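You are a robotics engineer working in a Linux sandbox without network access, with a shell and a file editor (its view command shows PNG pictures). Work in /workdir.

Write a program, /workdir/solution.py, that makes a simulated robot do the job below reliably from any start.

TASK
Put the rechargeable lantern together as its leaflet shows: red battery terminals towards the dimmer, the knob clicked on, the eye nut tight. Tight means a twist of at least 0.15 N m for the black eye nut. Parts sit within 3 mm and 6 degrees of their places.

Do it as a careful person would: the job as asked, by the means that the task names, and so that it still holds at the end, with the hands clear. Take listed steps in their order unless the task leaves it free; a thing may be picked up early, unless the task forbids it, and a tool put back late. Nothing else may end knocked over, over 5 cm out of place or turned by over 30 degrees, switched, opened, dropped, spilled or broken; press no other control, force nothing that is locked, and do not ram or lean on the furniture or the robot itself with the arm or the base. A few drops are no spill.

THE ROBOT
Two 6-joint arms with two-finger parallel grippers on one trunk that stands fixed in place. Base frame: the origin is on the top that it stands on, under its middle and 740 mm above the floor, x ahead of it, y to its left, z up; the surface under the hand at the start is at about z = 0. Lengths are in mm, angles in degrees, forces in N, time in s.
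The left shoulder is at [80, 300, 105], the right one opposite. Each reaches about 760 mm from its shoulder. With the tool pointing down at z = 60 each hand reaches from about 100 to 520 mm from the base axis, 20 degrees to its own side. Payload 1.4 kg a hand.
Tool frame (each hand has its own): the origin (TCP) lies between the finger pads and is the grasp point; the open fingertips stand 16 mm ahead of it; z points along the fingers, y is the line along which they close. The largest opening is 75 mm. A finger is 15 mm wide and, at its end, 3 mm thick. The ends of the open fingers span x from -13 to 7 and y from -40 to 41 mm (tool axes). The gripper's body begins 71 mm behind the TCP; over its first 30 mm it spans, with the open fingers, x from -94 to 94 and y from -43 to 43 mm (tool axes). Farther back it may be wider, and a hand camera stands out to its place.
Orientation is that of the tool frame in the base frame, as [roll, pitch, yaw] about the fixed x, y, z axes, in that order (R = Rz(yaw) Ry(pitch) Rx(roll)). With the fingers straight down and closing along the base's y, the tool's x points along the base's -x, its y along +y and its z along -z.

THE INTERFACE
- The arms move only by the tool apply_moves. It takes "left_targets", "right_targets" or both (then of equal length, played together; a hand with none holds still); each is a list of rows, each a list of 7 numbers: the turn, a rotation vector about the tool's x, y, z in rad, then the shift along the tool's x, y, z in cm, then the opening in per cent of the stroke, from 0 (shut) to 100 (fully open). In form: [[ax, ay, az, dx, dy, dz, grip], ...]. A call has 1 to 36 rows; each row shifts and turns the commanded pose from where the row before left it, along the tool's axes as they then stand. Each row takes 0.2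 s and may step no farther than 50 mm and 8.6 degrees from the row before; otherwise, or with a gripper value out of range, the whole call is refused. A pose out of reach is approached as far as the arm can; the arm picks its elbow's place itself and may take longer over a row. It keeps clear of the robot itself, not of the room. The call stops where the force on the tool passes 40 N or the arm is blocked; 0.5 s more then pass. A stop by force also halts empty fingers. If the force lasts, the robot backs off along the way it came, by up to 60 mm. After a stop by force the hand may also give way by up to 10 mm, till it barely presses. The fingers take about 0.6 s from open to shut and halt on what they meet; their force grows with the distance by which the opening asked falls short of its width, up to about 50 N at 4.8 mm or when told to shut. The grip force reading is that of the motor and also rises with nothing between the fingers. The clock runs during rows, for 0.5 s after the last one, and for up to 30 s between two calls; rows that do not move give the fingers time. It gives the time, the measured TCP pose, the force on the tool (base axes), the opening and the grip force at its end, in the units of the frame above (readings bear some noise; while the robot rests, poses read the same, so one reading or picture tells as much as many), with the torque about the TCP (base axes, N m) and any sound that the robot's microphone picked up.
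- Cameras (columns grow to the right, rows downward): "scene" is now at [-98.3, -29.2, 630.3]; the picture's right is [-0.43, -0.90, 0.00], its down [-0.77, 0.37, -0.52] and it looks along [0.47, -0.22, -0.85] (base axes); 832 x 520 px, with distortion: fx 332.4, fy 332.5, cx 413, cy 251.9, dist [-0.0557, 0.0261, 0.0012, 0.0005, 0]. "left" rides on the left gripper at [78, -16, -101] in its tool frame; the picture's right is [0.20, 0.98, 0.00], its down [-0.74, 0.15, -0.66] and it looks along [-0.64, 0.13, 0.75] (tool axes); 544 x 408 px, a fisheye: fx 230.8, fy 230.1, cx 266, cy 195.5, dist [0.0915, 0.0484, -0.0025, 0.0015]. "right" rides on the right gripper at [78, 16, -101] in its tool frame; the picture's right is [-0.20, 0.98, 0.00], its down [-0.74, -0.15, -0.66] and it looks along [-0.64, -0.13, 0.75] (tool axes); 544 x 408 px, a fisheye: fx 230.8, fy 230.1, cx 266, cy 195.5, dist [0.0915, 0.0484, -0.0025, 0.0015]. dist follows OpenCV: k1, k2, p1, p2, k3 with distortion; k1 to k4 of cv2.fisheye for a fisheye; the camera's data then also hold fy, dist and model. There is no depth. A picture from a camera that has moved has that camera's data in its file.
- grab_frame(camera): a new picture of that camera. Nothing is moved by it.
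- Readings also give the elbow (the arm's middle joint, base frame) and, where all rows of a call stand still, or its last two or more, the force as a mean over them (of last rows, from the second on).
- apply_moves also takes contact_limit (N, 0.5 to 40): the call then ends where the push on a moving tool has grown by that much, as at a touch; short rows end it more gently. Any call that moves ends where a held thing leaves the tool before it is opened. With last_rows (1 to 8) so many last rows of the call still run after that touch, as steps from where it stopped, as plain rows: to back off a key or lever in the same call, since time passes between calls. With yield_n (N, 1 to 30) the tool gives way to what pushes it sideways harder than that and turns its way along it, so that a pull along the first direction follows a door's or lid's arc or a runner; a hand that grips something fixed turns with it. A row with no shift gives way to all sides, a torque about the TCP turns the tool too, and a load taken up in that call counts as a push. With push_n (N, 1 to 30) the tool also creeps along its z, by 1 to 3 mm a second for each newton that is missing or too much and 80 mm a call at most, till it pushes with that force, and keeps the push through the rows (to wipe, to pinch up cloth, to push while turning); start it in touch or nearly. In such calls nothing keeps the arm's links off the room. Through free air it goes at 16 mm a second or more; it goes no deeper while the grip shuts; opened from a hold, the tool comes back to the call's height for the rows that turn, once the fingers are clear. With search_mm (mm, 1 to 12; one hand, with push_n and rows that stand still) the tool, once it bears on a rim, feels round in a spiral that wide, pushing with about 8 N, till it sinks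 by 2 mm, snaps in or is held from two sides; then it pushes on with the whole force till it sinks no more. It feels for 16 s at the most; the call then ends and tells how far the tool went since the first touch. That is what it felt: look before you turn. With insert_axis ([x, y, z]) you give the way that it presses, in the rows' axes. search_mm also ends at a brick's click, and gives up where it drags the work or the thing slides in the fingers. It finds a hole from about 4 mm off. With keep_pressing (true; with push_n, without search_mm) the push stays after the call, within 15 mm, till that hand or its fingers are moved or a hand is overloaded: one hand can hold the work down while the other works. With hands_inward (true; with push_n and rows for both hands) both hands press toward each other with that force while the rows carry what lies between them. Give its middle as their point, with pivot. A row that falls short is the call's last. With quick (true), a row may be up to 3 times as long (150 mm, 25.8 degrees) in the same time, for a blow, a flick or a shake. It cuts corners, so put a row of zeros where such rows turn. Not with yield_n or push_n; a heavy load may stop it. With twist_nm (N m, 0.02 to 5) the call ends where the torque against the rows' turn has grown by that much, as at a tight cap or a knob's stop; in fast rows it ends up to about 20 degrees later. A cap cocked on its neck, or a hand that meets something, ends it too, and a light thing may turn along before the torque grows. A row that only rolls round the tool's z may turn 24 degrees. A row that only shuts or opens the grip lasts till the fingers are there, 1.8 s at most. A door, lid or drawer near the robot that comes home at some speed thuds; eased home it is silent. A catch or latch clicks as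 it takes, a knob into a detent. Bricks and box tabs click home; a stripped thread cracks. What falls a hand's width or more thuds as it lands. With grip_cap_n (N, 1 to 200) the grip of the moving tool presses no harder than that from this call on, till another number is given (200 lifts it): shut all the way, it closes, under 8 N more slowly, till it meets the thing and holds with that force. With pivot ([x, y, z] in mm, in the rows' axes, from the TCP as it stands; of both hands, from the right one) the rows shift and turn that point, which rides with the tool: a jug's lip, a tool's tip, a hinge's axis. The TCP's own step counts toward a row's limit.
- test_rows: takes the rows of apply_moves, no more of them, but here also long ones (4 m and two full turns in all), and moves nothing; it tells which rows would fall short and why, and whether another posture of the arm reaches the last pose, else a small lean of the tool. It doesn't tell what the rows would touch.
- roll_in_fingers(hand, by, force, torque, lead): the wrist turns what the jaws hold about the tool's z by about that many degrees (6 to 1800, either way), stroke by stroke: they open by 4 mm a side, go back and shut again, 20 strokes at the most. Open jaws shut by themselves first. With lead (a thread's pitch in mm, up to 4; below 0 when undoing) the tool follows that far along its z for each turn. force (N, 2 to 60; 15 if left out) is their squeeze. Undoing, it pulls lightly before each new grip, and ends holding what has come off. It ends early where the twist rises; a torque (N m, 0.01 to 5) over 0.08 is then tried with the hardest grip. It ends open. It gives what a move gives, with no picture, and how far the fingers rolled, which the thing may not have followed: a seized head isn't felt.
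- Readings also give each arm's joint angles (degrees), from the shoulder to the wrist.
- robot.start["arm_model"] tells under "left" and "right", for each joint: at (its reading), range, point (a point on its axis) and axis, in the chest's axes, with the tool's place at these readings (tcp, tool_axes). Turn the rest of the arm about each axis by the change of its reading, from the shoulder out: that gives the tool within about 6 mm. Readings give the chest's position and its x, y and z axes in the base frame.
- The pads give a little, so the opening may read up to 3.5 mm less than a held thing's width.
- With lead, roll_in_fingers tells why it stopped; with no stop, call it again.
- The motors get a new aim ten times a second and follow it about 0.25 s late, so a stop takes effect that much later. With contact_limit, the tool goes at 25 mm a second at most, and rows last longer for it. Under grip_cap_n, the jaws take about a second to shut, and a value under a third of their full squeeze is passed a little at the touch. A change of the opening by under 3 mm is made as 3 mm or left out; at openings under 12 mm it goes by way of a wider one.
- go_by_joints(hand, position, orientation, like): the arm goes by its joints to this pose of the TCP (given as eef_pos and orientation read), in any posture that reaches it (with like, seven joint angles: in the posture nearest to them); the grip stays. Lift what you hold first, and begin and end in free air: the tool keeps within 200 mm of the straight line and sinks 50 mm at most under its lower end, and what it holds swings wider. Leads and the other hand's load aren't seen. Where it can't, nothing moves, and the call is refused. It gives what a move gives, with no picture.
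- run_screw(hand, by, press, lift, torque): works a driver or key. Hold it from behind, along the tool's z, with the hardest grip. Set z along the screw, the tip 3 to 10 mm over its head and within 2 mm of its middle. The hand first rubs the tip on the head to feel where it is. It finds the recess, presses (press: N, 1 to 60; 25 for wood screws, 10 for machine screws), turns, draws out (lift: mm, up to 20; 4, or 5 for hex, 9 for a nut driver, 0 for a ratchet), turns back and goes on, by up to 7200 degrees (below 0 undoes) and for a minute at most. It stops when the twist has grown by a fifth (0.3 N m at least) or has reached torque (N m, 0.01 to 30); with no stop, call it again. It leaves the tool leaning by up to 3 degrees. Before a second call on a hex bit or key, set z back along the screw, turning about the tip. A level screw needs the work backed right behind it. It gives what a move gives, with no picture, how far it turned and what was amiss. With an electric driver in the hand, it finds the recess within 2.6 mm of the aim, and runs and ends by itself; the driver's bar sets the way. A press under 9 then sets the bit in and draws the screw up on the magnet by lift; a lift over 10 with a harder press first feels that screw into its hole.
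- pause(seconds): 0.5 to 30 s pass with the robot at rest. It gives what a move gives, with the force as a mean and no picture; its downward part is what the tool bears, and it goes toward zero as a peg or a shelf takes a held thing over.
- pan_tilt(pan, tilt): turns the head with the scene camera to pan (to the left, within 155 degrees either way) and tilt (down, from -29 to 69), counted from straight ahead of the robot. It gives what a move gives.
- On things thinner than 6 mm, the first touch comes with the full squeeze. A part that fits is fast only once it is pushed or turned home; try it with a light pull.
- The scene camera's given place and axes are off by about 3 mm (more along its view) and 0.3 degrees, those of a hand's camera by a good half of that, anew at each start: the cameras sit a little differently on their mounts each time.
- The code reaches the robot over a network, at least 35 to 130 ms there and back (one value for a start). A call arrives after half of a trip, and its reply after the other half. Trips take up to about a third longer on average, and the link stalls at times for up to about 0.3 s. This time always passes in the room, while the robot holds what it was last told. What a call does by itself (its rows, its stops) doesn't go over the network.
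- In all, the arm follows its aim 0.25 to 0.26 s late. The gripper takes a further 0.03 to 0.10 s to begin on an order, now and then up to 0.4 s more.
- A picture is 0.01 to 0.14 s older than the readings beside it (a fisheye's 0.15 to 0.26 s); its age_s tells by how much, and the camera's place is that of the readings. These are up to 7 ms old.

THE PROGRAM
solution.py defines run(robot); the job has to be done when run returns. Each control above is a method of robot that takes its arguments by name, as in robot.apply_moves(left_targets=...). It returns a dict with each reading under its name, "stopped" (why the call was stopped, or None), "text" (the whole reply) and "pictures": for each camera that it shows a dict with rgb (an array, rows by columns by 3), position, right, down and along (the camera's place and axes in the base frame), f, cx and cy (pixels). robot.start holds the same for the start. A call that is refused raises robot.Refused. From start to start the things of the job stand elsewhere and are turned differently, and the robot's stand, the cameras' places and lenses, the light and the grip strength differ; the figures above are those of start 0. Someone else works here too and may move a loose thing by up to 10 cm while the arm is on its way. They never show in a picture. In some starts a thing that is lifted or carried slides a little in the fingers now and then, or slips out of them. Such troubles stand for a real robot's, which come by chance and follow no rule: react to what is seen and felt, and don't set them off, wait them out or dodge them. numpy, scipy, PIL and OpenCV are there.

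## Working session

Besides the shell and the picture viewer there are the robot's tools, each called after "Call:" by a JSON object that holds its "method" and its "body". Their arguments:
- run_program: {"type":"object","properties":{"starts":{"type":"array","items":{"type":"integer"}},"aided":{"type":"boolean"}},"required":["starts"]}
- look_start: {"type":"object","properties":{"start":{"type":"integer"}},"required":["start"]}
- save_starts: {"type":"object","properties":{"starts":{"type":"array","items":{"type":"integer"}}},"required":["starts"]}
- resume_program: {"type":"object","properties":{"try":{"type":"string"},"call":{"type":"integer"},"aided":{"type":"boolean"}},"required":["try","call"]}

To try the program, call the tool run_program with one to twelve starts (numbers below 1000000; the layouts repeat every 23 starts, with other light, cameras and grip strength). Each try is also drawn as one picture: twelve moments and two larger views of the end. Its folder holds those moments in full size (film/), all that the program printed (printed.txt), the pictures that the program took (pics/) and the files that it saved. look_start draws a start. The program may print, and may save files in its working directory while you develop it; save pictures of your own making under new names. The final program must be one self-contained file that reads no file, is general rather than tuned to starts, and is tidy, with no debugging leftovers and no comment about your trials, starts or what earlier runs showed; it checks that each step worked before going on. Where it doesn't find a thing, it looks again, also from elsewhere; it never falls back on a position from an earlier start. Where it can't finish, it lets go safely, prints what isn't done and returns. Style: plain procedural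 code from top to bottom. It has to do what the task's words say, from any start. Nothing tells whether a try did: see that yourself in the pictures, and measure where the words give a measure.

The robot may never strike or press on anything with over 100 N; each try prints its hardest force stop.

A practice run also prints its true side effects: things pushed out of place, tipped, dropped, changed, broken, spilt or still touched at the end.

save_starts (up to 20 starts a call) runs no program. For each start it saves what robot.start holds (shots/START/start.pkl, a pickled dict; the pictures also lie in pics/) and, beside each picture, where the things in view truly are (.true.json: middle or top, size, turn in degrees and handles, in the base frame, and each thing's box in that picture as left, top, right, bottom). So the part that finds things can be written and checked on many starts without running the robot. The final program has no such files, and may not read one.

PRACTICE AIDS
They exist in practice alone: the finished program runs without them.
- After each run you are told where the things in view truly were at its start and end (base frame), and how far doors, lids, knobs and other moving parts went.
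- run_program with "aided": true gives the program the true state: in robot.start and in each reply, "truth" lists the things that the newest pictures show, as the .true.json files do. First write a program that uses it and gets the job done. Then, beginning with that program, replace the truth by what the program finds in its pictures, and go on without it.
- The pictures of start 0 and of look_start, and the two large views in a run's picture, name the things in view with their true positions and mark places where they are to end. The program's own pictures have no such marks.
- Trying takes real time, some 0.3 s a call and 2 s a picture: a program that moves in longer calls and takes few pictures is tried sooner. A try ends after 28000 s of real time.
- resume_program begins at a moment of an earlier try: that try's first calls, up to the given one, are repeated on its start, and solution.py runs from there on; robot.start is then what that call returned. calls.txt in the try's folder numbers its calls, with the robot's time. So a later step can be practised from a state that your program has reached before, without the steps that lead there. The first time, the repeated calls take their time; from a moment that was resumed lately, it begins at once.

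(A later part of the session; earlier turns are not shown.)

View /workdir/tmp/a.png

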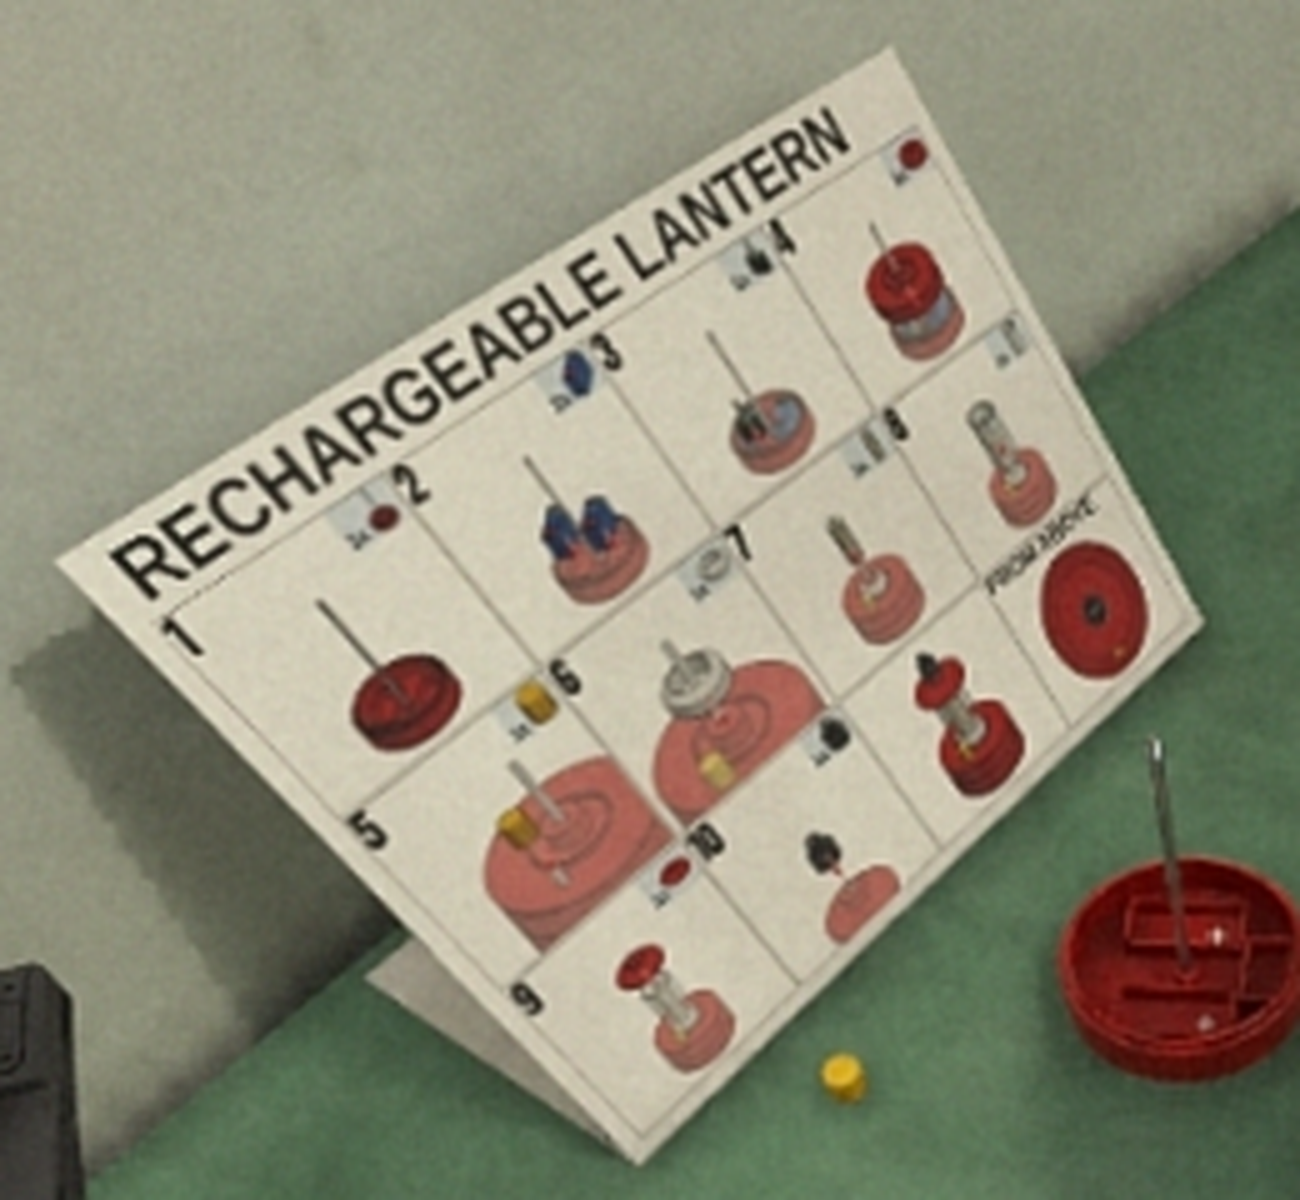

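View /workdir/tmp/b.png

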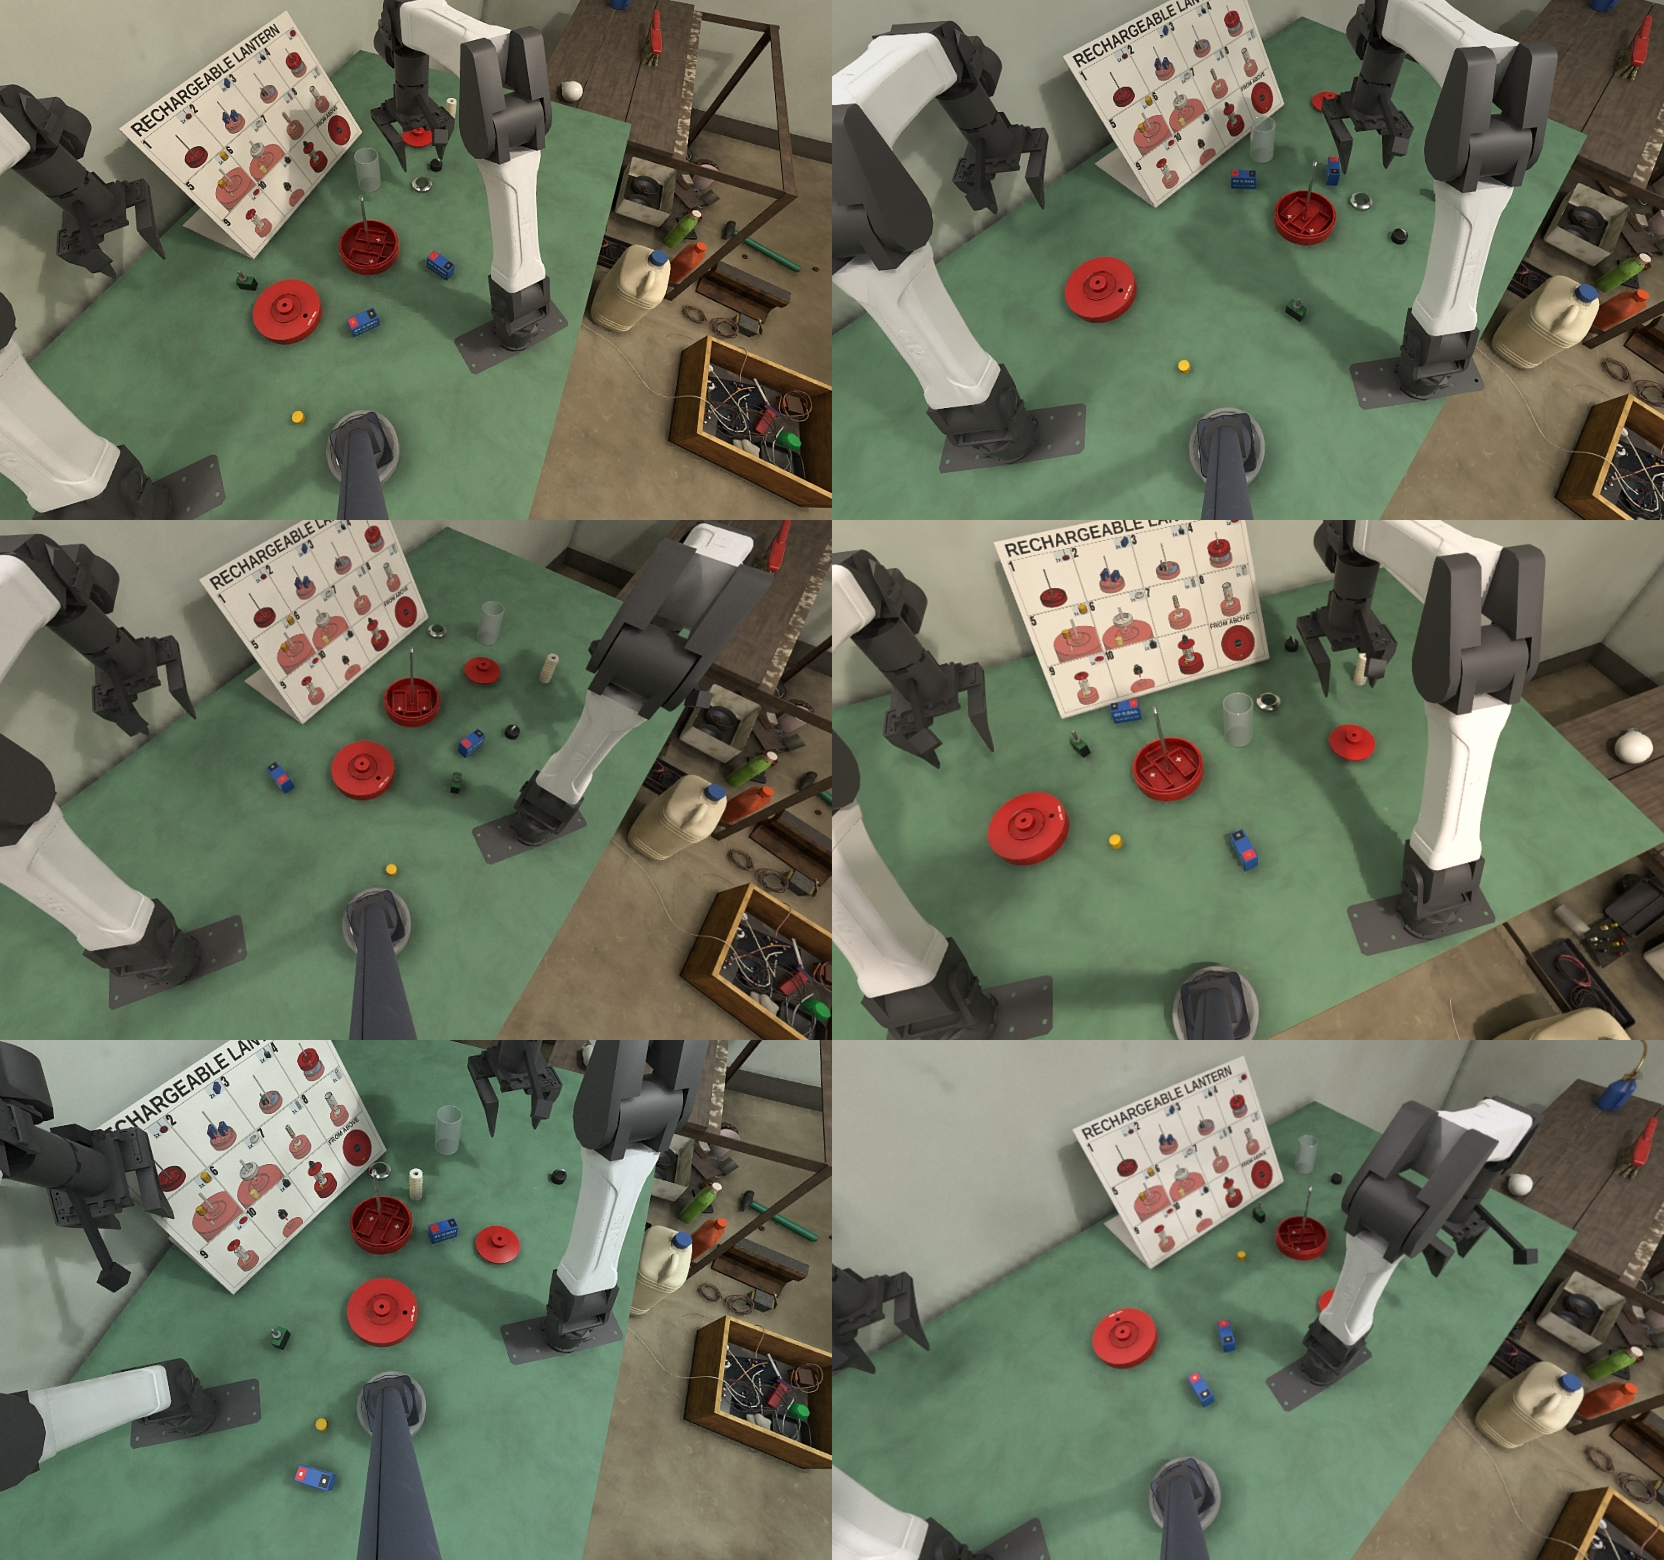

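Call:
{"method": "look_start", "body": {"start": 4}}

```text
time: 0.0
left_eef_pos: [396.3, 294.8, 120.5]
left_orientation: [-179.4, -0.5, 180.0]
left_ft_force: [0.1, 1.0, 0.1]
left_torque: [-0.01, -0.03, -0.03]
left_finger_gap: 74.9
left_grasp_force: 0.2
left_joint angles: [0.5, 24.8, 0.0, 75.4, 80.3, 89.4, 0.5]
left_elbow: [191.0, 299.2, 345.1]
right_eef_pos: [396.0, -295.5, 123.8]
right_orientation: [179.6, -1.3, 179.9]
right_ft_force: [0.2, 0.2, 0.5]
right_torque: [0.01, 0.01, 0.02]
right_finger_gap: 74.9
right_grasp_force: 0.1
right_joint angles: [0.5, 25.5, 0.0, 73.8, 82.0, 89.6, 0.6]
right_elbow: [194.0, -299.0, 343.0]
chest position: [-0.0, -0.0, 105.2]
chest axes: [[1.0, 0.0, 0.0], [0.0, 1.0, 0.0], [0.0, 0.0, 1.0]]
head pan, tilt: [-12.9, 54.6]
pictures: runs/003_start4/pics/000_scene.png, runs/003_start4/pics/000_right.png, runs/003_start4/pics/000_left.png
```

```bash
cd /workdir; python3 -c "
from PIL import Image
for n,rng in (('b',range(7,15)),('c',range(15,23))):
    ims=[Image.open(f'shots/{s}/pics/000_scene.png') for s in rng]
    W=Image.new('RGB',(832*2,520*4))
    for i,m in enumerate(ims): W.paste(m,((i%2)*832,(i//2)*520))
    W.save(f'tmp/{n}.png')
"
```

```text
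(no output)
```

View /workdir/tmp/b.png

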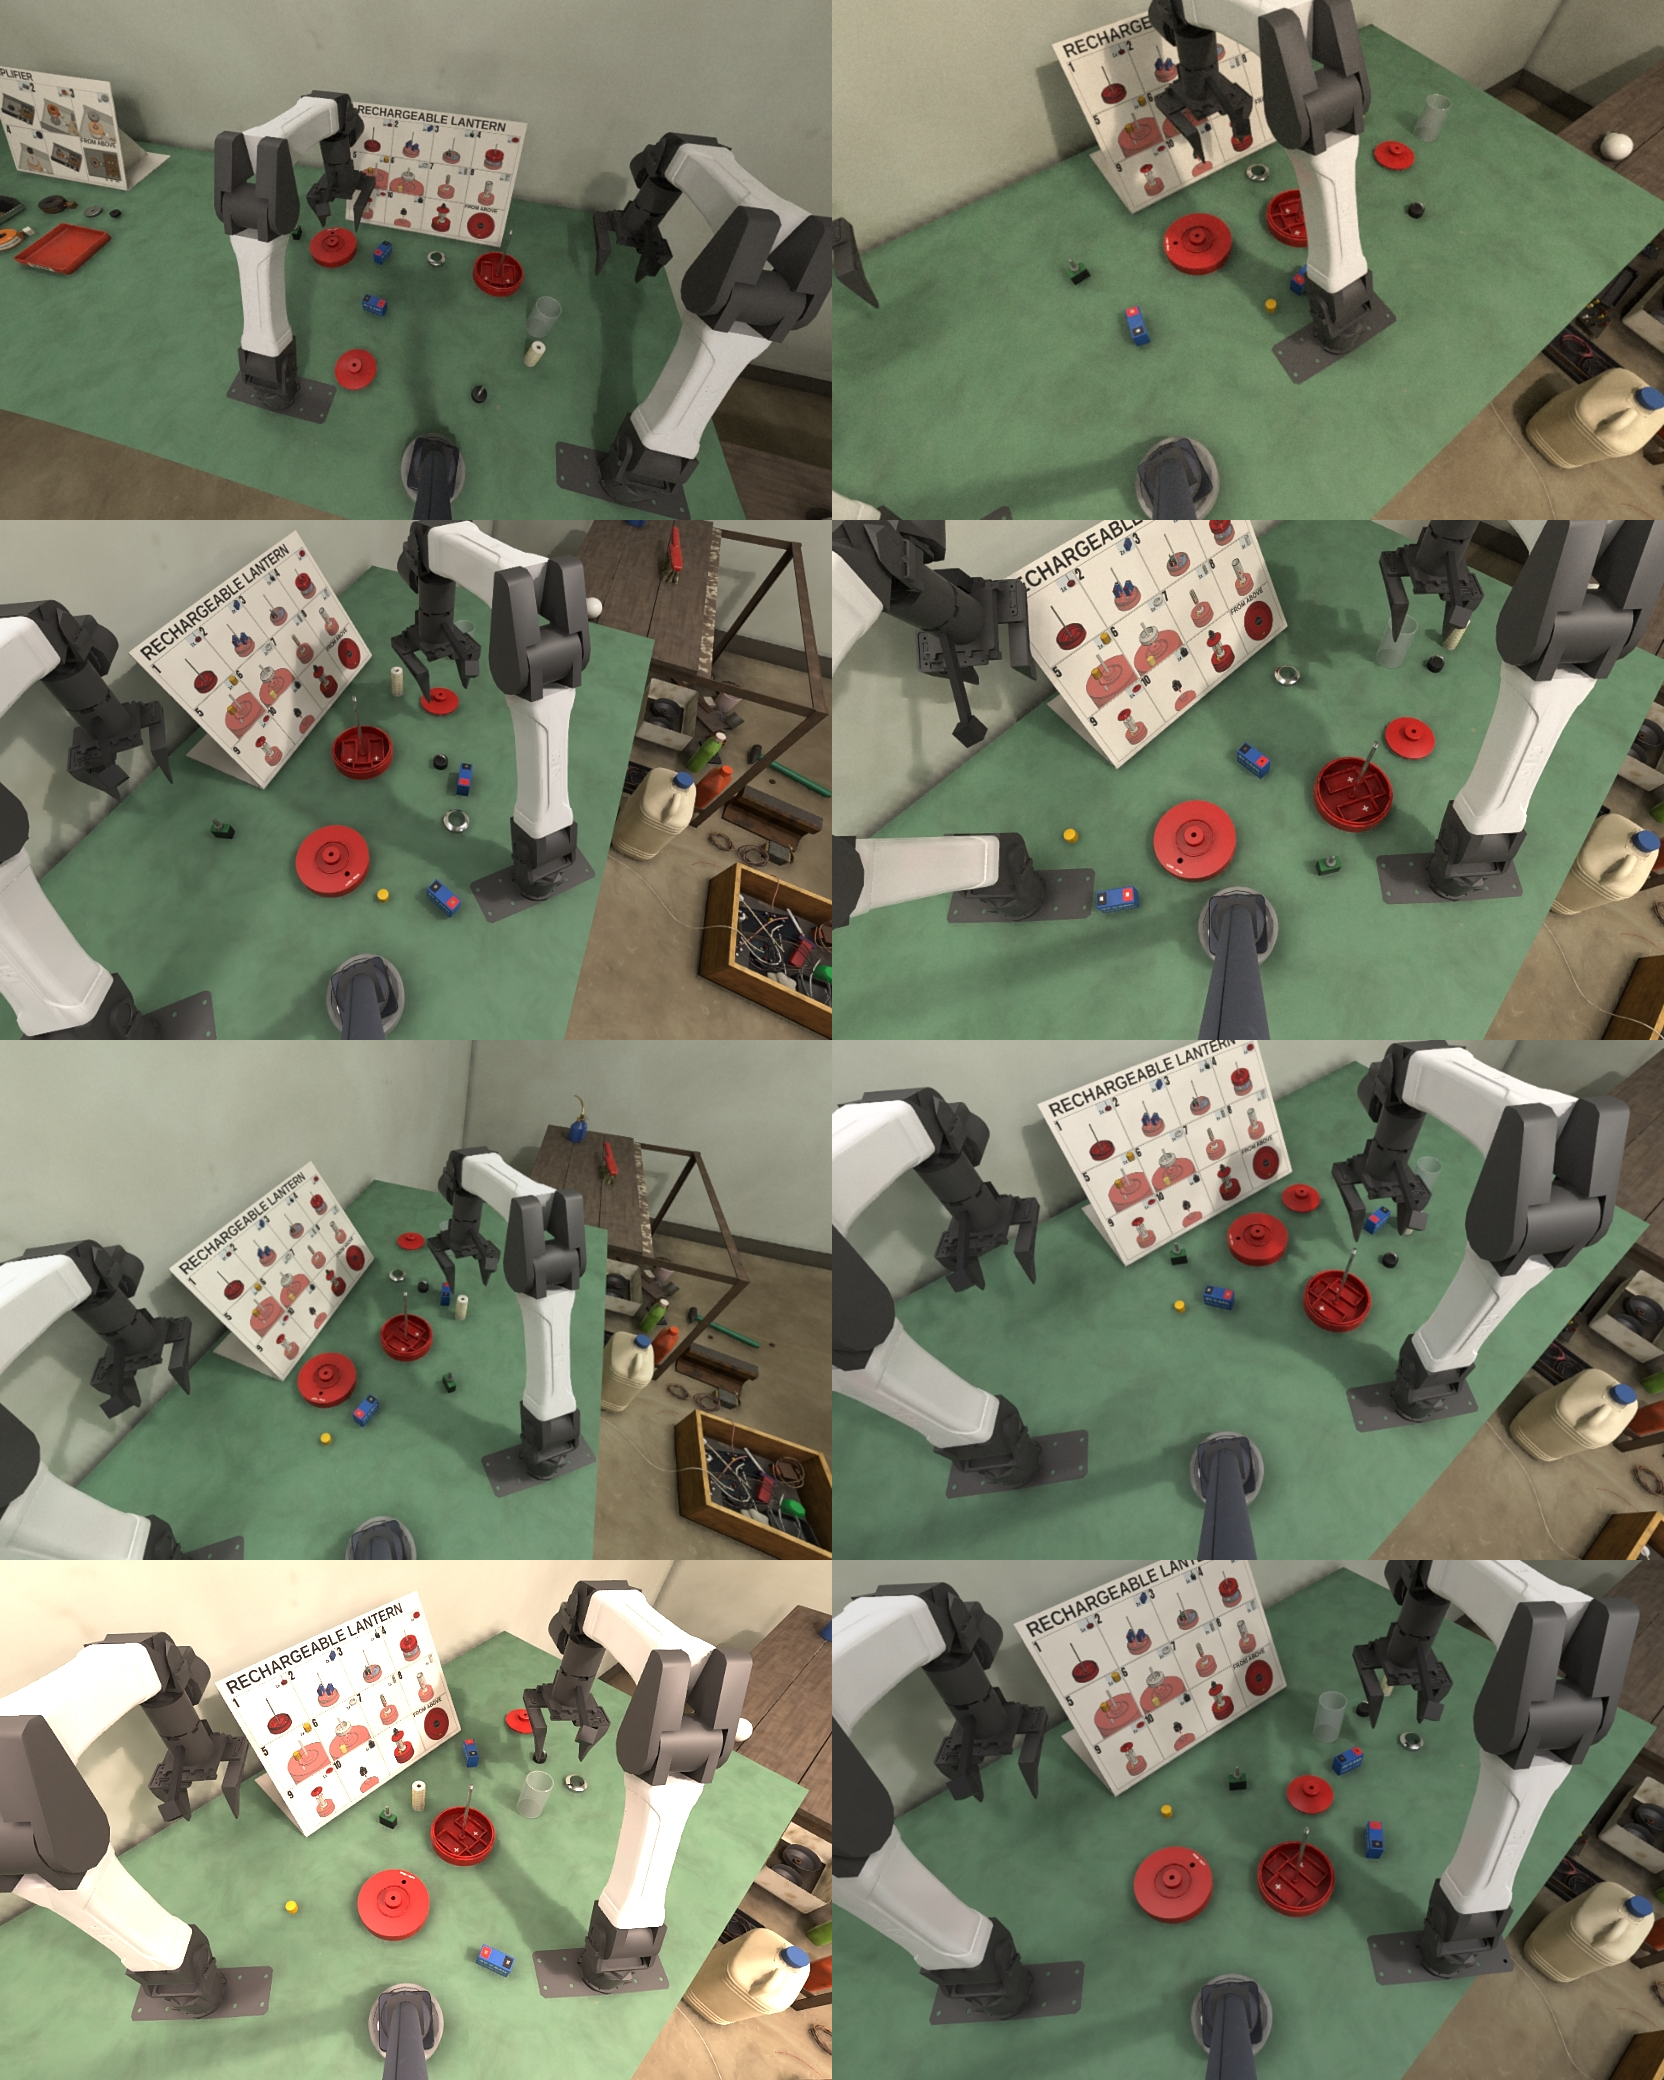

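View /workdir/tmp/c.png

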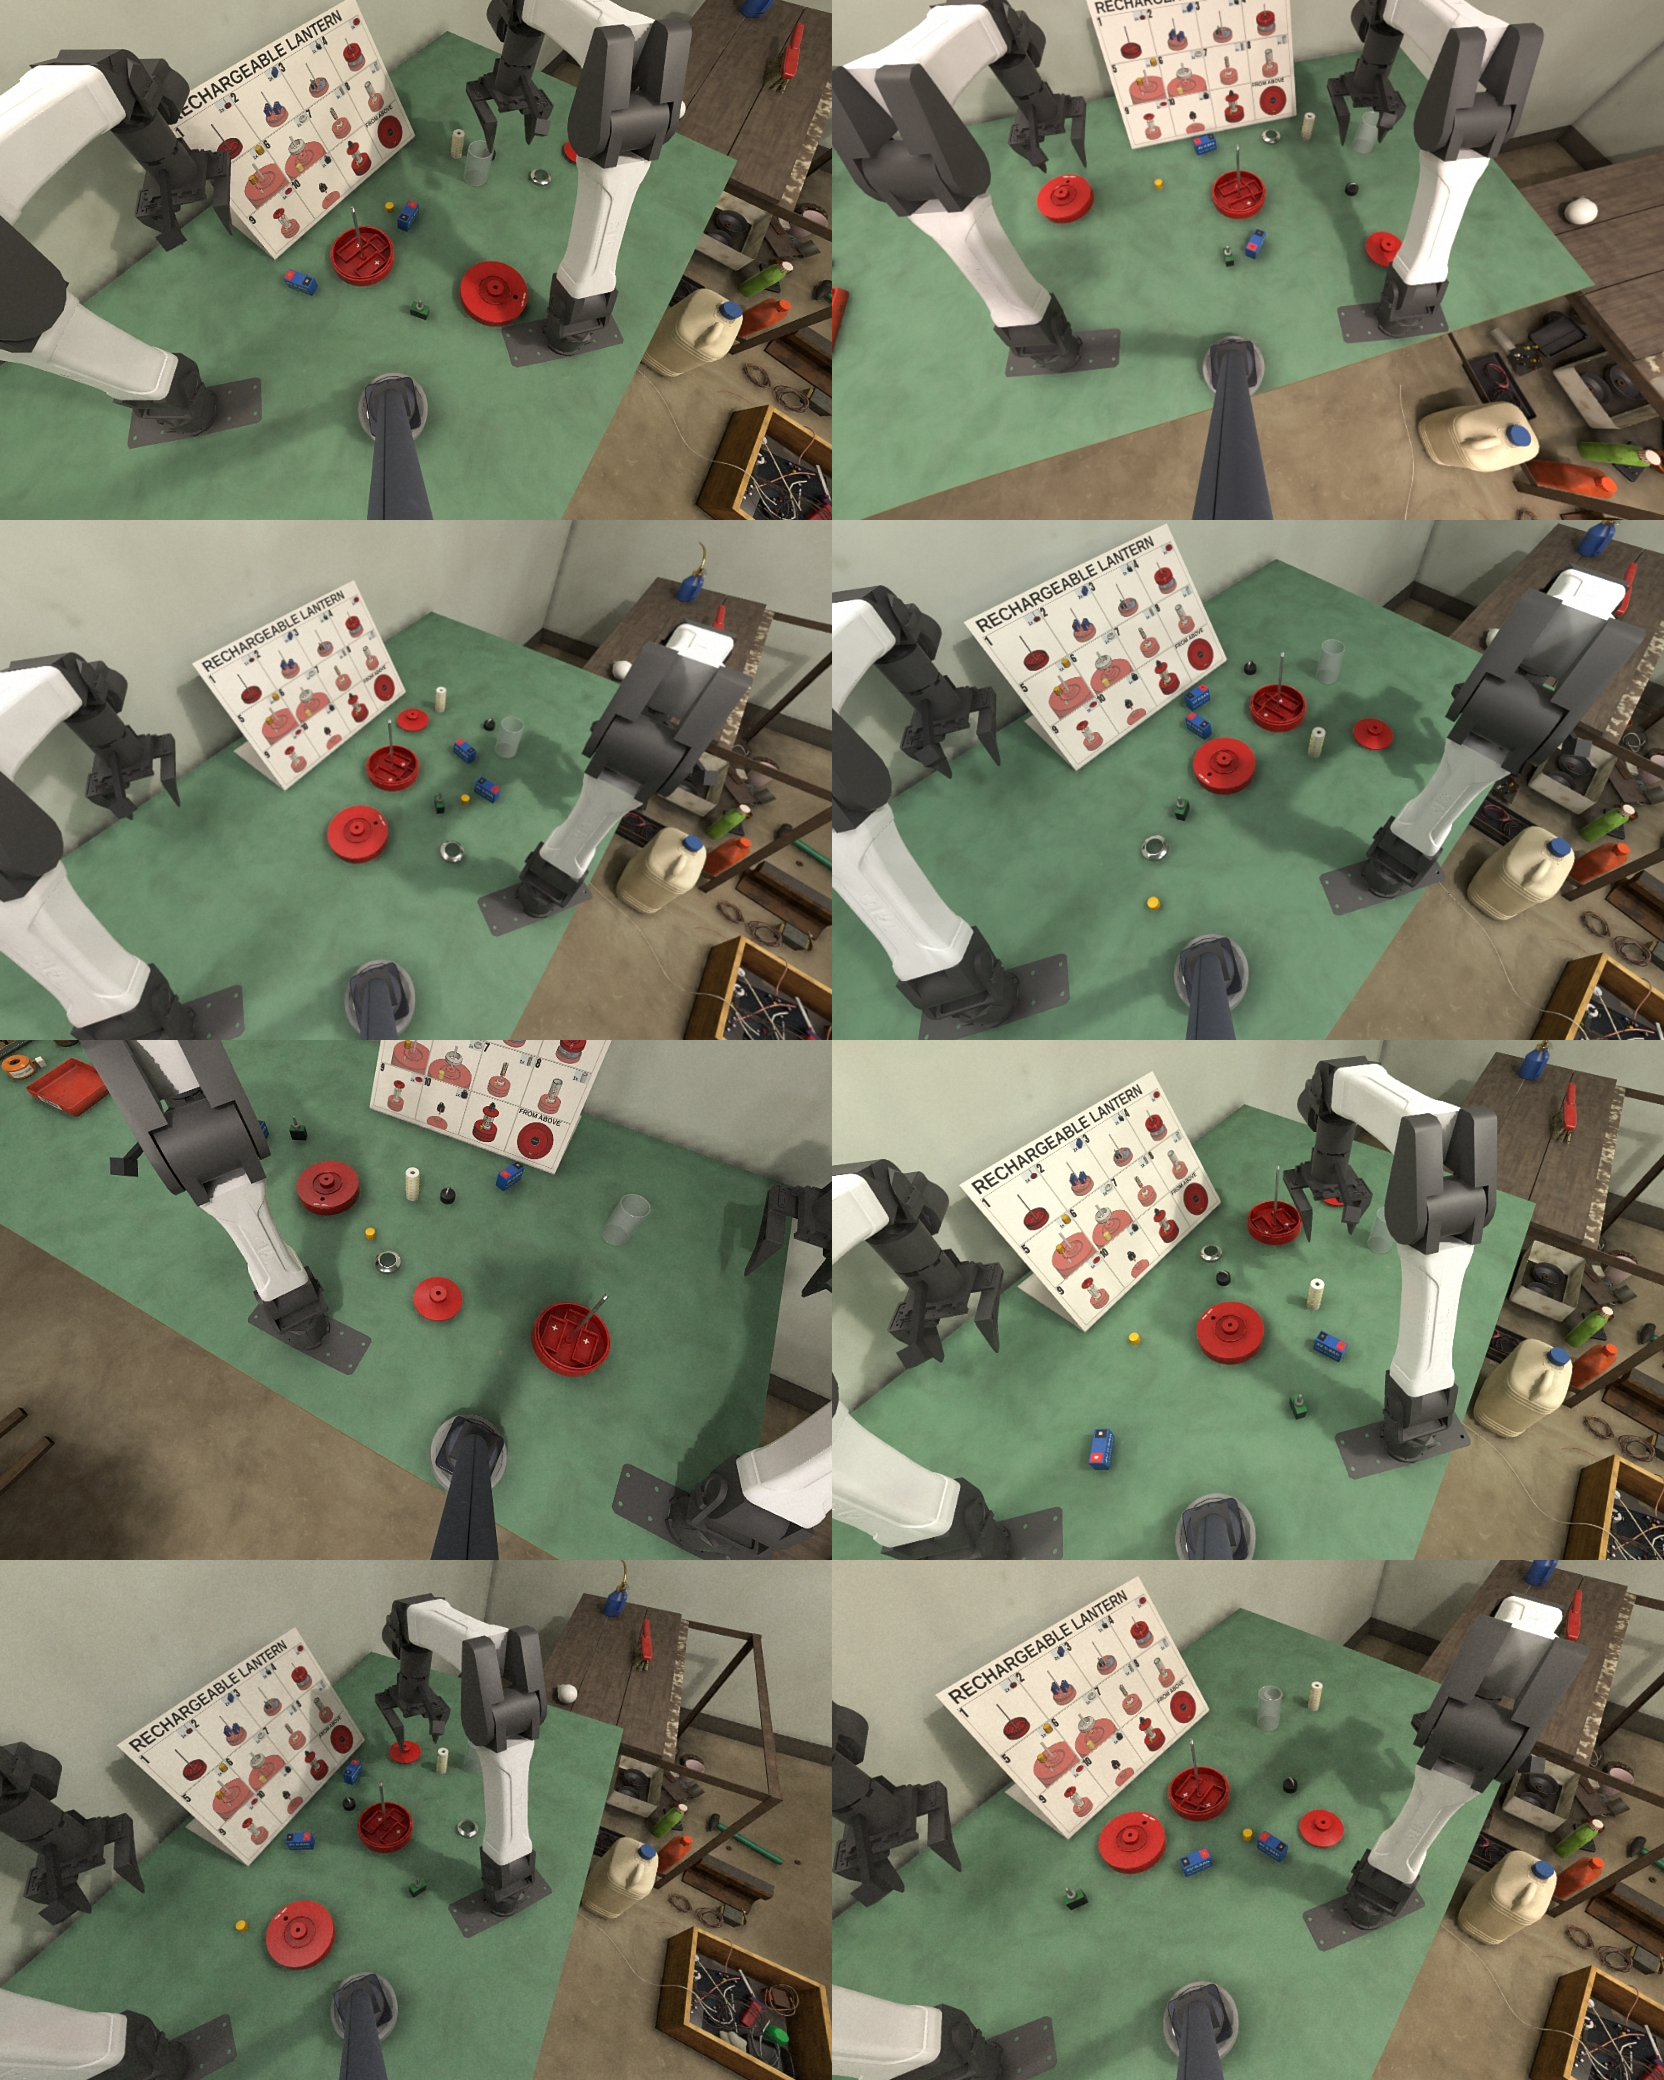

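```bash
mkdir -p /workdir/dev; cd /workdir; cat > dev/kin.py <<'EOF'
import numpy as np, pickle
from scipy.spatial.transform import Rotation as Rot
def zero_model(m):
    at=np.radians(m['at']); P=np.array(m['point']); A=np.array(m['axis'])
    T=np.eye(4); out=[]
    for i in range(7):
        if np.linalg.norm(A[i])<.5: continue
        a=A[i]/np.linalg.norm(A[i])
        p=T[:3,:3]@P[i]+T[:3,3]; a=T[:3,:3]@a
        out.append((p,a))
        R=Rot.from_rotvec(-at[i]*a).as_matrix()
        D=np.eye(4); D[:3,:3]=R; D[:3,3]=p-R@p
        T=D@T
    return out, T[:3,:3]@np.array(m['tcp'])+T[:3,3], T[:3,:3]@np.array(m['tool_axes']).T
if __name__=='__main__':
    np.set_printoptions(precision=3,suppress=True)
    for s in (0,5):
        st=pickle.load(open(f'/workdir/shots/{s}/start.pkl','rb'))
        for h in ('left','right'):
            o,t,R=zero_model(st['arm_model'][h])
            print(s,h)
            for p,a in o: print('  ',p,a)
            print(t); print(R)
EOF
python3 dev/kin.py
cat > solution.py <<'EOF'
import time, numpy as np
def run(robot):
    print([a for a in dir(robot) if not a.startswith('_')])
    t=time.time()
    r=robot.apply_moves(right_targets=[[0,0,0,0,0,-2,100]]*5)
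    print('wall',time.time()-t)
    print({k:v for k,v in r.items() if k not in('pictures','truth')})
    print(type(r['pictures']), list(r['pictures'].keys()))
    t=time.time()
    for c in r['pictures']:
        print(c,type(r['pictures'][c]), r['pictures'][c]['rgb'].shape, time.time()-t)
    print(r.get('truth'))
    t=time.time()
    r=robot.grab_frame(camera='right')
    print('wall',time.time()-t)
    print({k:v for k,v in r.items() if k not in('pictures','truth')})
    print(r.get('truth'))
    t=time.time()
    r=robot.test_rows(right_targets=[[0,0,0,-50,0,0,100]])
    print('wall',time.time()-t, r)
    t=time.time()
    r=robot.pause(seconds=0.5)
    print('wall',time.time()-t, r['text'], r['pictures'].keys())
    t=time.time()
    r=robot.pan_tilt(pan=0,tilt=55)
    print('wall',time.time()-t, r['text'], r['pictures'].keys())
    t=time.time()
    r=robot.apply_moves(right_targets=[[0,0,0,0,0,0,100]]*3)
    print('wall',time.time()-t, r['text'])
EOF
```

```text
0 left
   [ 60.  300.  -40.9] [ 0.  0. -1.]
   [ 80.001 299.995   0.   ] [-0.  1.  0.]
   [ 79.976 299.967 263.994] [-0.  1. -0.]
   [ 19.951 299.909 509.026] [-0.  1.  0.]
   [-19.493 299.983 582.939] [-1. -0. -0.]
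   [ 19.954 264.598 582.973] [-0.  1. -0.]
[ 64.009 133.676 582.968]
[[ 1. -0.  0.]
 [ 0.  0. -1.]
 [ 0.  1.  0.]]
0 right
   [  60.  -300.   -40.9] [0. 0. 1.]
   [  80.014 -299.983    0.   ] [0. 1. 0.]
   [  79.983 -299.974  264.024] [ 0.  1. -0.]
   [  20.011 -299.955  509.062] [0. 1. 0.]
   [ -19.506 -299.955  583.063] [ 1. -0. -0.]
   [  20.049 -264.751  583.101] [-0.  1. -0.]
[  64.03  -133.672  583.084]
[[ 1. -0. -0.]
 [ 0. -0.  1.]
 [-0. -1. -0.]]
5 left
   [ 60.  300.  -40.9] [ 0.  0. -1.]
   [ 80.002 299.951  -0.   ] [0. 1. 0.]
   [ 80.006 299.943 264.035] [ 0.  1. -0.]
   [ 19.966 299.936 508.982] [0. 1. 0.]
   [-19.558 300.019 583.086] [-1.  0.  0.]
   [ 19.952 264.763 583.103] [ 0.  1. -0.]
[ 63.926 133.706 583.037]
[[ 1.  0. -0.]
 [-0.  0. -1.]
 [-0.  1.  0.]]
5 right
   [  60.  -300.   -40.9] [0. 0. 1.]
   [  80.001 -299.947    0.   ] [-0.  1.  0.]
   [  79.921 -299.983  264.007] [-0.  1.  0.]
   [  19.863 -300.031  509.04 ] [-0.  1. -0.]
   [ -19.618 -300.013  583.017] [1. 0. 0.]
   [  19.852 -264.663  582.999] [-0.  1.  0.]
[  63.844 -133.674  583.088]
[[ 1.  0. -0.]
 [ 0.  0.  1.]
 [ 0. -1.  0.]]
```

Call:
{"method": "run_program", "body": {"starts": [4], "aided": true}}

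```text
start 4: the program ran to its end; ended at 5 s after 6 calls; force stops 0; side effects: none; picture: runs/004_start4/film.png
truly, at the start (base frame, mm): lantern base middle [379.0, 8.0, 79.0], turned 116.0 degrees; blue battery middle [521.0, 68.0, 17.0], turned -1.0 degrees; blue battery middle [204.0, -80.0, 17.0], turned -76.0 degrees; dimmer switch middle [460.0, 152.0, 27.0], turned -145.0 degrees; lantern deck middle [317.0, 233.0, 18.0], turned 10.0 degrees; reflector ring middle [494.0, -194.0, 7.0], turned 7.0 degrees; lamp column middle [514.0, -383.0, 32.0], turned 14.0 degrees; clear globe middle [430.0, -122.0, 42.0], turned 44.0 degrees; lantern hood middle [367.0, -311.0, 14.0], turned 141.0 degrees; yellow dimmer knob middle [265.0, 105.0, 8.0], turned -161.0 degrees; black eye nut middle [639.0, -281.0, 15.0], turned -172.0 degrees; lantern leaflet middle [673.0, -3.0, 133.0], turned -80.0 degrees
truly, at the end (base frame, mm): lantern base middle [379.0, 8.0, 79.0], turned 116.0 degrees; blue battery middle [521.0, 68.0, 17.0], turned -1.0 degrees; blue battery middle [204.0, -80.0, 17.0], turned -76.0 degrees; dimmer switch middle [460.0, 152.0, 27.0], turned -145.0 degrees; lantern deck middle [317.0, 233.0, 18.0], turned 10.0 degrees; reflector ring middle [494.0, -194.0, 7.0], turned 7.0 degrees; lamp column middle [514.0, -383.0, 32.0], turned 14.0 degrees; clear globe middle [430.0, -122.0, 42.0], turned 44.0 degrees; lantern hood middle [367.0, -311.0, 14.0], turned 141.0 degrees; yellow dimmer knob middle [265.0, 105.0, 8.0], turned -161.0 degrees; black eye nut middle [639.0, -281.0, 15.0], turned -172.0 degrees; lantern leaflet middle [673.0, -3.0, 133.0], turned -80.0 degrees
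'yaw': -80.0, 'tilt': 0, 'foot_top_z': [0.0, 265.0]}], 'pictures': {}}
wall 0.6090216636657715 time: 2.3
left_eef_pos: [396.4, 294.5, 120.5]
left_orientation: [-179.4, -0.5, 179.9]
left_ft_force: [0.1, 0.3, 0.4]
left_mean force: [0.02, -0.07, -0.19]
left_torque: [0.0, 0.04, -0.05]
left_finger_gap: 74.9
left_grasp_force: 0.1
left_joint angles: [0.6, 24.8, 0.0, 75.4, 80.3, 89.4, 0.5]
left_elbow: [191.0, 299.2, 345.1]
right_eef_pos: [394.8, -295.7, 148.9]
right_orientation: [179.6, -0.8, 179.9]
right_ft_force: [-1.8, 1.1, -1.0]
right_mean force: [-2.0, 0.13, -1.16]
right_torque: [0.01, 0.01, 0.02]
right_finger_gap: 74.9
right_grasp_force: 0.0
right_joint angles: [0.5, 25.6, 0.0, 67.8, 87.4, 89.6, 0.6]
right_elbow: [194.0, -299.0, 343.0]
chest position: [-0.0, -0.0, 105.2]
chest axes: [[1.0, 0.0, 0.0], [0.0, 1.0, 0.0], [0.0, 0.0, 1.0]]
head pan, tilt: [-12.9, 54.6] dict_keys([])
wall 0.736553430557251 time: 3.6
left_eef_pos: [396.4, 294.5, 120.5]
left_orientation: [-179.4, -0.5, 179.9]
left_ft_force: [0.3, 0.1, 0.4]
left_torque: [-0.01, 0.01, -0.04]
left_finger_gap: 74.9
left_grasp_force: 0.0
left_joint angles: [0.6, 24.8, 0.0, 75.4, 80.3, 89.4, 0.5]
left_elbow: [191.0, 299.2, 345.1]
right_eef_pos: [394.8, -295.7, 148.9]
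right_orientation: [179.6, -0.8, 179.9]
right_ft_force: [-0.6, -0.3, -0.5]
right_torque: [-0.02, -0.02, 0.01]
right_finger_gap: 74.9
right_grasp_force: 0.1
right_joint angles: [0.5, 25.6, 0.0, 67.8, 87.4, 89.6, 0.6]
right_elbow: [194.0, -299.0, 343.0]
chest position: [-0.0, -0.0, 105.2]
chest axes: [[1.0, 0.0, 0.0], [0.0, 1.0, 0.0], [0.0, 0.0, 1.0]]
head pan, tilt: [0.0, 55.0] dict_keys([])
wall 0.7728273868560791 time: 4.8
left_eef_pos: [396.4, 294.5, 120.5]
left_orientation: [-179.4, -0.5, 179.9]
left_ft_force: [0.3, -0.5, -0.4]
left_mean force: [-0.07, 0.09, -0.14]
left_torque: [0.0, 0.02, 0.01]
left_finger_gap: 74.9
left_grasp_force: 0.1
left_joint angles: [0.6, 24.8, 0.0, 75.4, 80.3, 89.4, 0.5]
left_elbow: [191.0, 299.2, 345.1]
right_eef_pos: [394.8, -295.7, 148.9]
right_orientation: [179.6, -0.8, 179.9]
right_ft_force: [-2.0, -0.1, -1.0]
right_mean force: [-2.1, 0.13, -0.94]
right_torque: [0.02, 0.02, -0.02]
right_finger_gap: 74.9
right_grasp_force: 0.1
right_joint angles: [0.5, 25.6, 0.0, 67.8, 87.4, 89.6, 0.6]
right_elbow: [194.0, -299.0, 343.0]
right joints allow a turn about the tool's z of: [120.0, -120.0]
chest position: [-0.0, -0.0, 105.2]
chest axes: [[1.0, 0.0, 0.0], [0.0, 1.0, 0.0], [0.0, 0.0, 1.0]]
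head pan, tilt: [0.1, 55.0]
```

```bash
cd /workdir; ls -R runs/004_start4 | head -40; cat runs/004_start4/calls.txt; cut -c1-1500 runs/004_start4/printed.txt | head -20
```

```text
runs/004_start4:
calls.txt
film
film.png
pics
printed.txt
solution.py

runs/004_start4/film:
00_0s.png
01_0s.png
02_0s.png
03_0s.png
04_0s.png
05_0s.png
06_5s.png
07_5s.png
08_5s.png
09_5s.png
10_5s.png
11_5s.png

runs/004_start4/pics:
000_left.json
000_left.png
000_right.json
000_right.png
000_scene.json
000_scene.png
002_right.json
002_right.png
1 1.0 s apply_moves
2 1.1 s grab_frame
3 1.2 s test_rows
4 2.3 s pause
5 3.6 s pan_tilt
6 4.8 s apply_moves
['Refused', 'start']
wall 0.6371088027954102
{'stopped': None, 'text': "time: 1.0\nleft_eef_pos: [396.4, 294.5, 120.5]\nleft_orientation: [-179.4, -0.5, 179.9]\nleft_ft_force: [-0.5, -0.7, 0.2]\nleft_torque: [0.01, -0.03, 0.03]\nleft_finger_gap: 74.9\nleft_grasp_force: 0.0\nleft_joint angles: [0.6, 24.8, 0.0, 75.4, 80.3, 89.4, 0.5]\nleft_elbow: [191.0, 299.2, 345.1]\nright_eef_pos: [394.9, -295.8, 148.9]\nright_orientation: [179.6, -0.8, 179.8]\nright_ft_force: [0.7, 0.4, -0.1]\nright_torque: [-0.03, 0.02, 0.02]\nright_finger_gap: 74.9\nright_grasp_force: 0.1\nright_joint angles: [0.5, 25.6, 0.0, 67.8, 87.4, 89.5, 0.6]\nright_elbow: [194.0, -299.0, 343.0]\nright hand out of reach, approached as far as the arm can: row 2 (row 2: joint 4 at its end (1 is at the shoulder); short by 15.0 mm and 0.0 degrees)\nright joints allow a turn about the tool's z of: [120.0, -120.0]\nchest position: [-0.0, -0.0, 105.2]\nchest axes: [[1.0, 0.0, 0.0], [0.0, 1.0, 0.0], [0.0, 0.0, 1.0]]\nhead pan, tilt: [-12.9, 54.6]", 'time': 1.0, 'left_eef_pos': [396.4, 294.5, 120.5], 'left_orientation': [-179.4, -0.5, 179.9], 'left_ft_force': [-0.5, -0.7, 0.2], 'left_torque':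 [0.01, -0.03, 0.03], 'left_finger_gap': 74.9, 'left_grasp_force': 0.0, 'left_joint angles': [0.6, 24.8, 0.0, 75.4, 80.3, 89.4, 0.5], 'left_elbow': [191.0, 299.2, 345.1], 'right_eef_pos': [394.9, -295.8, 148.9], 'right_orientation': [179.6, -0.8, 179.8], 'right_ft_force': [0.7, 0.4, -0.1], 'right_torque': [-0.03, 0.02, 0.02], 'right_finger_gap': 74.9, 'right_grasp_force': 0.1, 'rig
<class 'dict'> []
[{'name': 'lantern base', 'centre': [379.0, 8.0, 79.0], 'size': [116.0, 116.0, 158.0], 'yaw': 116.0, 'tilt': 0, 'foot_top_z': [0.0, 159.0]}, {'name': 'blue battery', 'centre': [521.0, 68.0, 17.0], 'size': [22.0, 50.0, 34.0], 'yaw': -1.0, 'tilt': 0, 'foot_top_z': [0.0, 35.0]}, {'name': 'blue battery', 'centre': [204.0, -80.0, 17.0], 'size': [22.0, 50.0, 34.0], 'yaw': -76.0, 'tilt': 0, 'foot_top_z': [0.0, 35.0]}, {'name': 'dimmer switch', 'centre': [460.0, 152.0, 27.0], 'size': [30.0, 16.0, 54.0], 'yaw': -145.0, 'tilt': 0, 'foot_top_z': [0.0, 54.0]}, {'name': 'lantern deck', 'centre': [317.0, 233.0, 18.0], 'size': [116.0, 116.0, 35.0], 'yaw': 10.0, 'tilt': 0, 'foot_top_z': [0.0, 35.0]}, {'name': 'reflector ring', 'centre': [494.0, -194.0, 7.0], 'size': [44.0, 44.0, 13.0], 'yaw': 7.0, 'tilt': 0, 'foot_top_z': [0.0, 13.0]}, {'name': 'lamp column', 'centre': [514.0, -383.0, 32.0], 'size': [24.0, 23.0, 64.0], 'yaw': 14.0, 'tilt': 0, 'foot_top_z': [0.0, 64.0]}, {'name': 'clear globe', 'centre': [430.0, -122.0, 42.0], 'size': [50.0, 50.0, 84.0], 'yaw': 44.0, 'tilt': 0, 'foot_top_z': [0.0, 84.0]}, {'name': 'lantern hood', 'centre': [367.0, -311.0, 14.0], 'size': [80.0, 80.0, 27.0], 'yaw': 141.0, 'tilt': 0, 'foot_top_z': [0.0, 27.0]}, {'name': 'yellow dimmer knob', 'centre': [265.0, 105.0, 8.0], 'size': [17.0, 17.0, 15.0], 'yaw': -161.0, 'tilt': 0, 'foot_top_z': [0.0, 15.0]}, {'name':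 'black eye nut', 'centre': [639.0, -281.0, 15.0], 'size': [28.0, 28.0, 31.0], 'yaw': -172.0, 'tilt': 0
wall 0.8072752952575684
{'stopped': None, 'text': 'taken', 'taken': ''}
[{'name': 'lantern base', 'centre': [379.0, 8.0, 79.0], 'size': [116.0, 116.0, 158.0], 'yaw': 116.0, 'tilt': 0, 'foot_top_z': [0.0, 159.0]}, {'name': 'blue battery', 'centre': [521.0, 68.0, 17.0], 'size': [22.0, 50.0, 34.0], 'yaw': -1.0, 'tilt': 0, 'foot_top_z': [0.0, 35.0]}, {'name': 'blue battery', 'centre': [204.0, -80.0, 17.0], 'size': [22.0, 50.0, 34.0], 'yaw': -76.0, 'tilt': 0, 'foot_top_z': [0.0, 35.0]}, {'name': 'dimmer switch', 'centre': [460.0, 152.0, 27.0], 'size': [30.0, 16.0, 54.0], 'yaw': -145.0, 'tilt': 0, 'foot_top_z': [0.0, 54.0]}, {'name': 'lantern deck', 'centre': [317.0, 233.0, 18.0], 'size': [116.0, 116.0, 35.0], 'yaw': 10.0, 'tilt': 0, 'foot_top_z': [0.0, 35.0]}, {'name': 'reflector ring', 'centre': [494.0, -194.0, 7.0], 'size': [44.0, 44.0, 13.0], 'yaw': 7.0, 'tilt': 0, 'foot_top_z': [0.0, 13.0]}, {'name': 'lamp column', 'centre': [514.0, -383.0, 32.0], 'size': [24.0, 23.0, 64.0], 'yaw': 14.0, 'tilt': 0, 'foot_top_z': [0.0, 64.0]}, {'name': 'clear globe', 'centre': [430.0, -122.0, 42.0], 'size': [50.0, 50.0, 84.0], 'yaw': 44.0, 'tilt': 0, 'foot_top_z': [0.0, 84.0]}, {'name': 'lantern hood', 'centre': [367.0, -311.0, 14.0], 'size': [80.0, 80.0, 27.0], 'yaw': 141.0, 'tilt': 0, 'foot_top_z': [0.0, 27.0]}, {'name': 'yellow dimmer knob', 'centre': [265.0, 105.0, 8.0], 'size': [17.0, 17.0, 15.0], 'yaw': -161.0, 'tilt': 0, 'foot_top_z': [0.0, 15.0]}, {'name': 'black eye nut', 'centre': [639.0, -281.0, 15.0], 'size': [28.0, 28.0, 31.0], 'yaw': -172.0, 'tilt': 0
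wall 0.1504836082458496 {'stopped': None, 'text': 'right hand would fall short: row 1 (row 1: joint 4 at its end (1 is at the shoulder); short by 491.0 mm and 0.0 degrees; no clear posture reaches the last pose from here)', 'right hand would fall short': 'row 1 (row 1: joint 4 at its end (1 is at the shoulder); short by 491.0 mm and 0.0 degrees; no clear posture reaches the last pose from here)', 'truth': [{'name': 'lantern base', 'centre': [379.0, 8.0, 79.0], 'size': [116.0, 116.0, 158.0], 'yaw': 116.0, 'tilt': 0, 'foot_top_z': [0.0, 159.0]}, {'name': 'blue battery', 'centre': [521.0, 68.0, 17.0], 'size': [22.0, 50.0, 34.0], 'yaw': -1.0, 'tilt': 0, 'foot_top_z': [0.0, 35.0]}, {'name': 'blue battery', 'centre': [204.0, -80.0, 17.0], 'size': [22.0, 50.0, 34.0], 'yaw': -76.0, 'tilt': 0, 'foot_top_z': [0.0, 35.0]}, {'name': 'dimmer switch', 'centre': [460.0, 152.0, 27.0], 'size': [30.0, 16.0, 54.0], 'yaw': -145.0, 'tilt': 0, 'foot_top_z': [0.0, 54.0]}, {'name': 'lantern deck', 'centre': [317.0, 233.0, 18.0], 'size': [116.0, 116.0, 35.0], 'yaw': 10.0, 'tilt': 0, 'foot_top_z': [0.0, 35.0]}, {'name': 'reflector ring', 'centre': [494.0, -194.0, 7.0], 'size': [44.0, 44.0, 13.0], 'yaw': 7.0, 'tilt': 0, 'foot_top_z': [0.0, 13.0]}, {'name': 'lamp column', 'centre': [514.0, -383.0, 32.0], 'size': [24.0, 23.0, 64.0], 'yaw': 14.0, 'tilt': 0, 'foot_top_z': [0.0, 64.0]}, {'name': 'clear globe', 'centre': [430.0, -122.0, 42.0], 'size': [50.0, 50.0, 84.0], 'yaw': 44.0, 'tilt': 0, 'foot_top_z':
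wall 0.6090216636657715 time: 2.3
left_eef_pos: [396.4, 294.5, 120.5]
left_orientation: [-179.4, -0.5, 179.9]
left_ft_force: [0.1, 0.3, 0.4]
left_mean force: [0.02, -0.07, -0.19]
left_torque: [0.0, 0.04, -0.05]
left_finger_gap: 74.9
left_grasp_force: 0.1
left_joint angles: [0.6, 24.8, 0.0, 75.4, 80.3, 89.4, 0.5]
left_elbow: [191.0, 299.2, 345.1]
right_eef_pos: [394.8, -295.7, 148.9]
```

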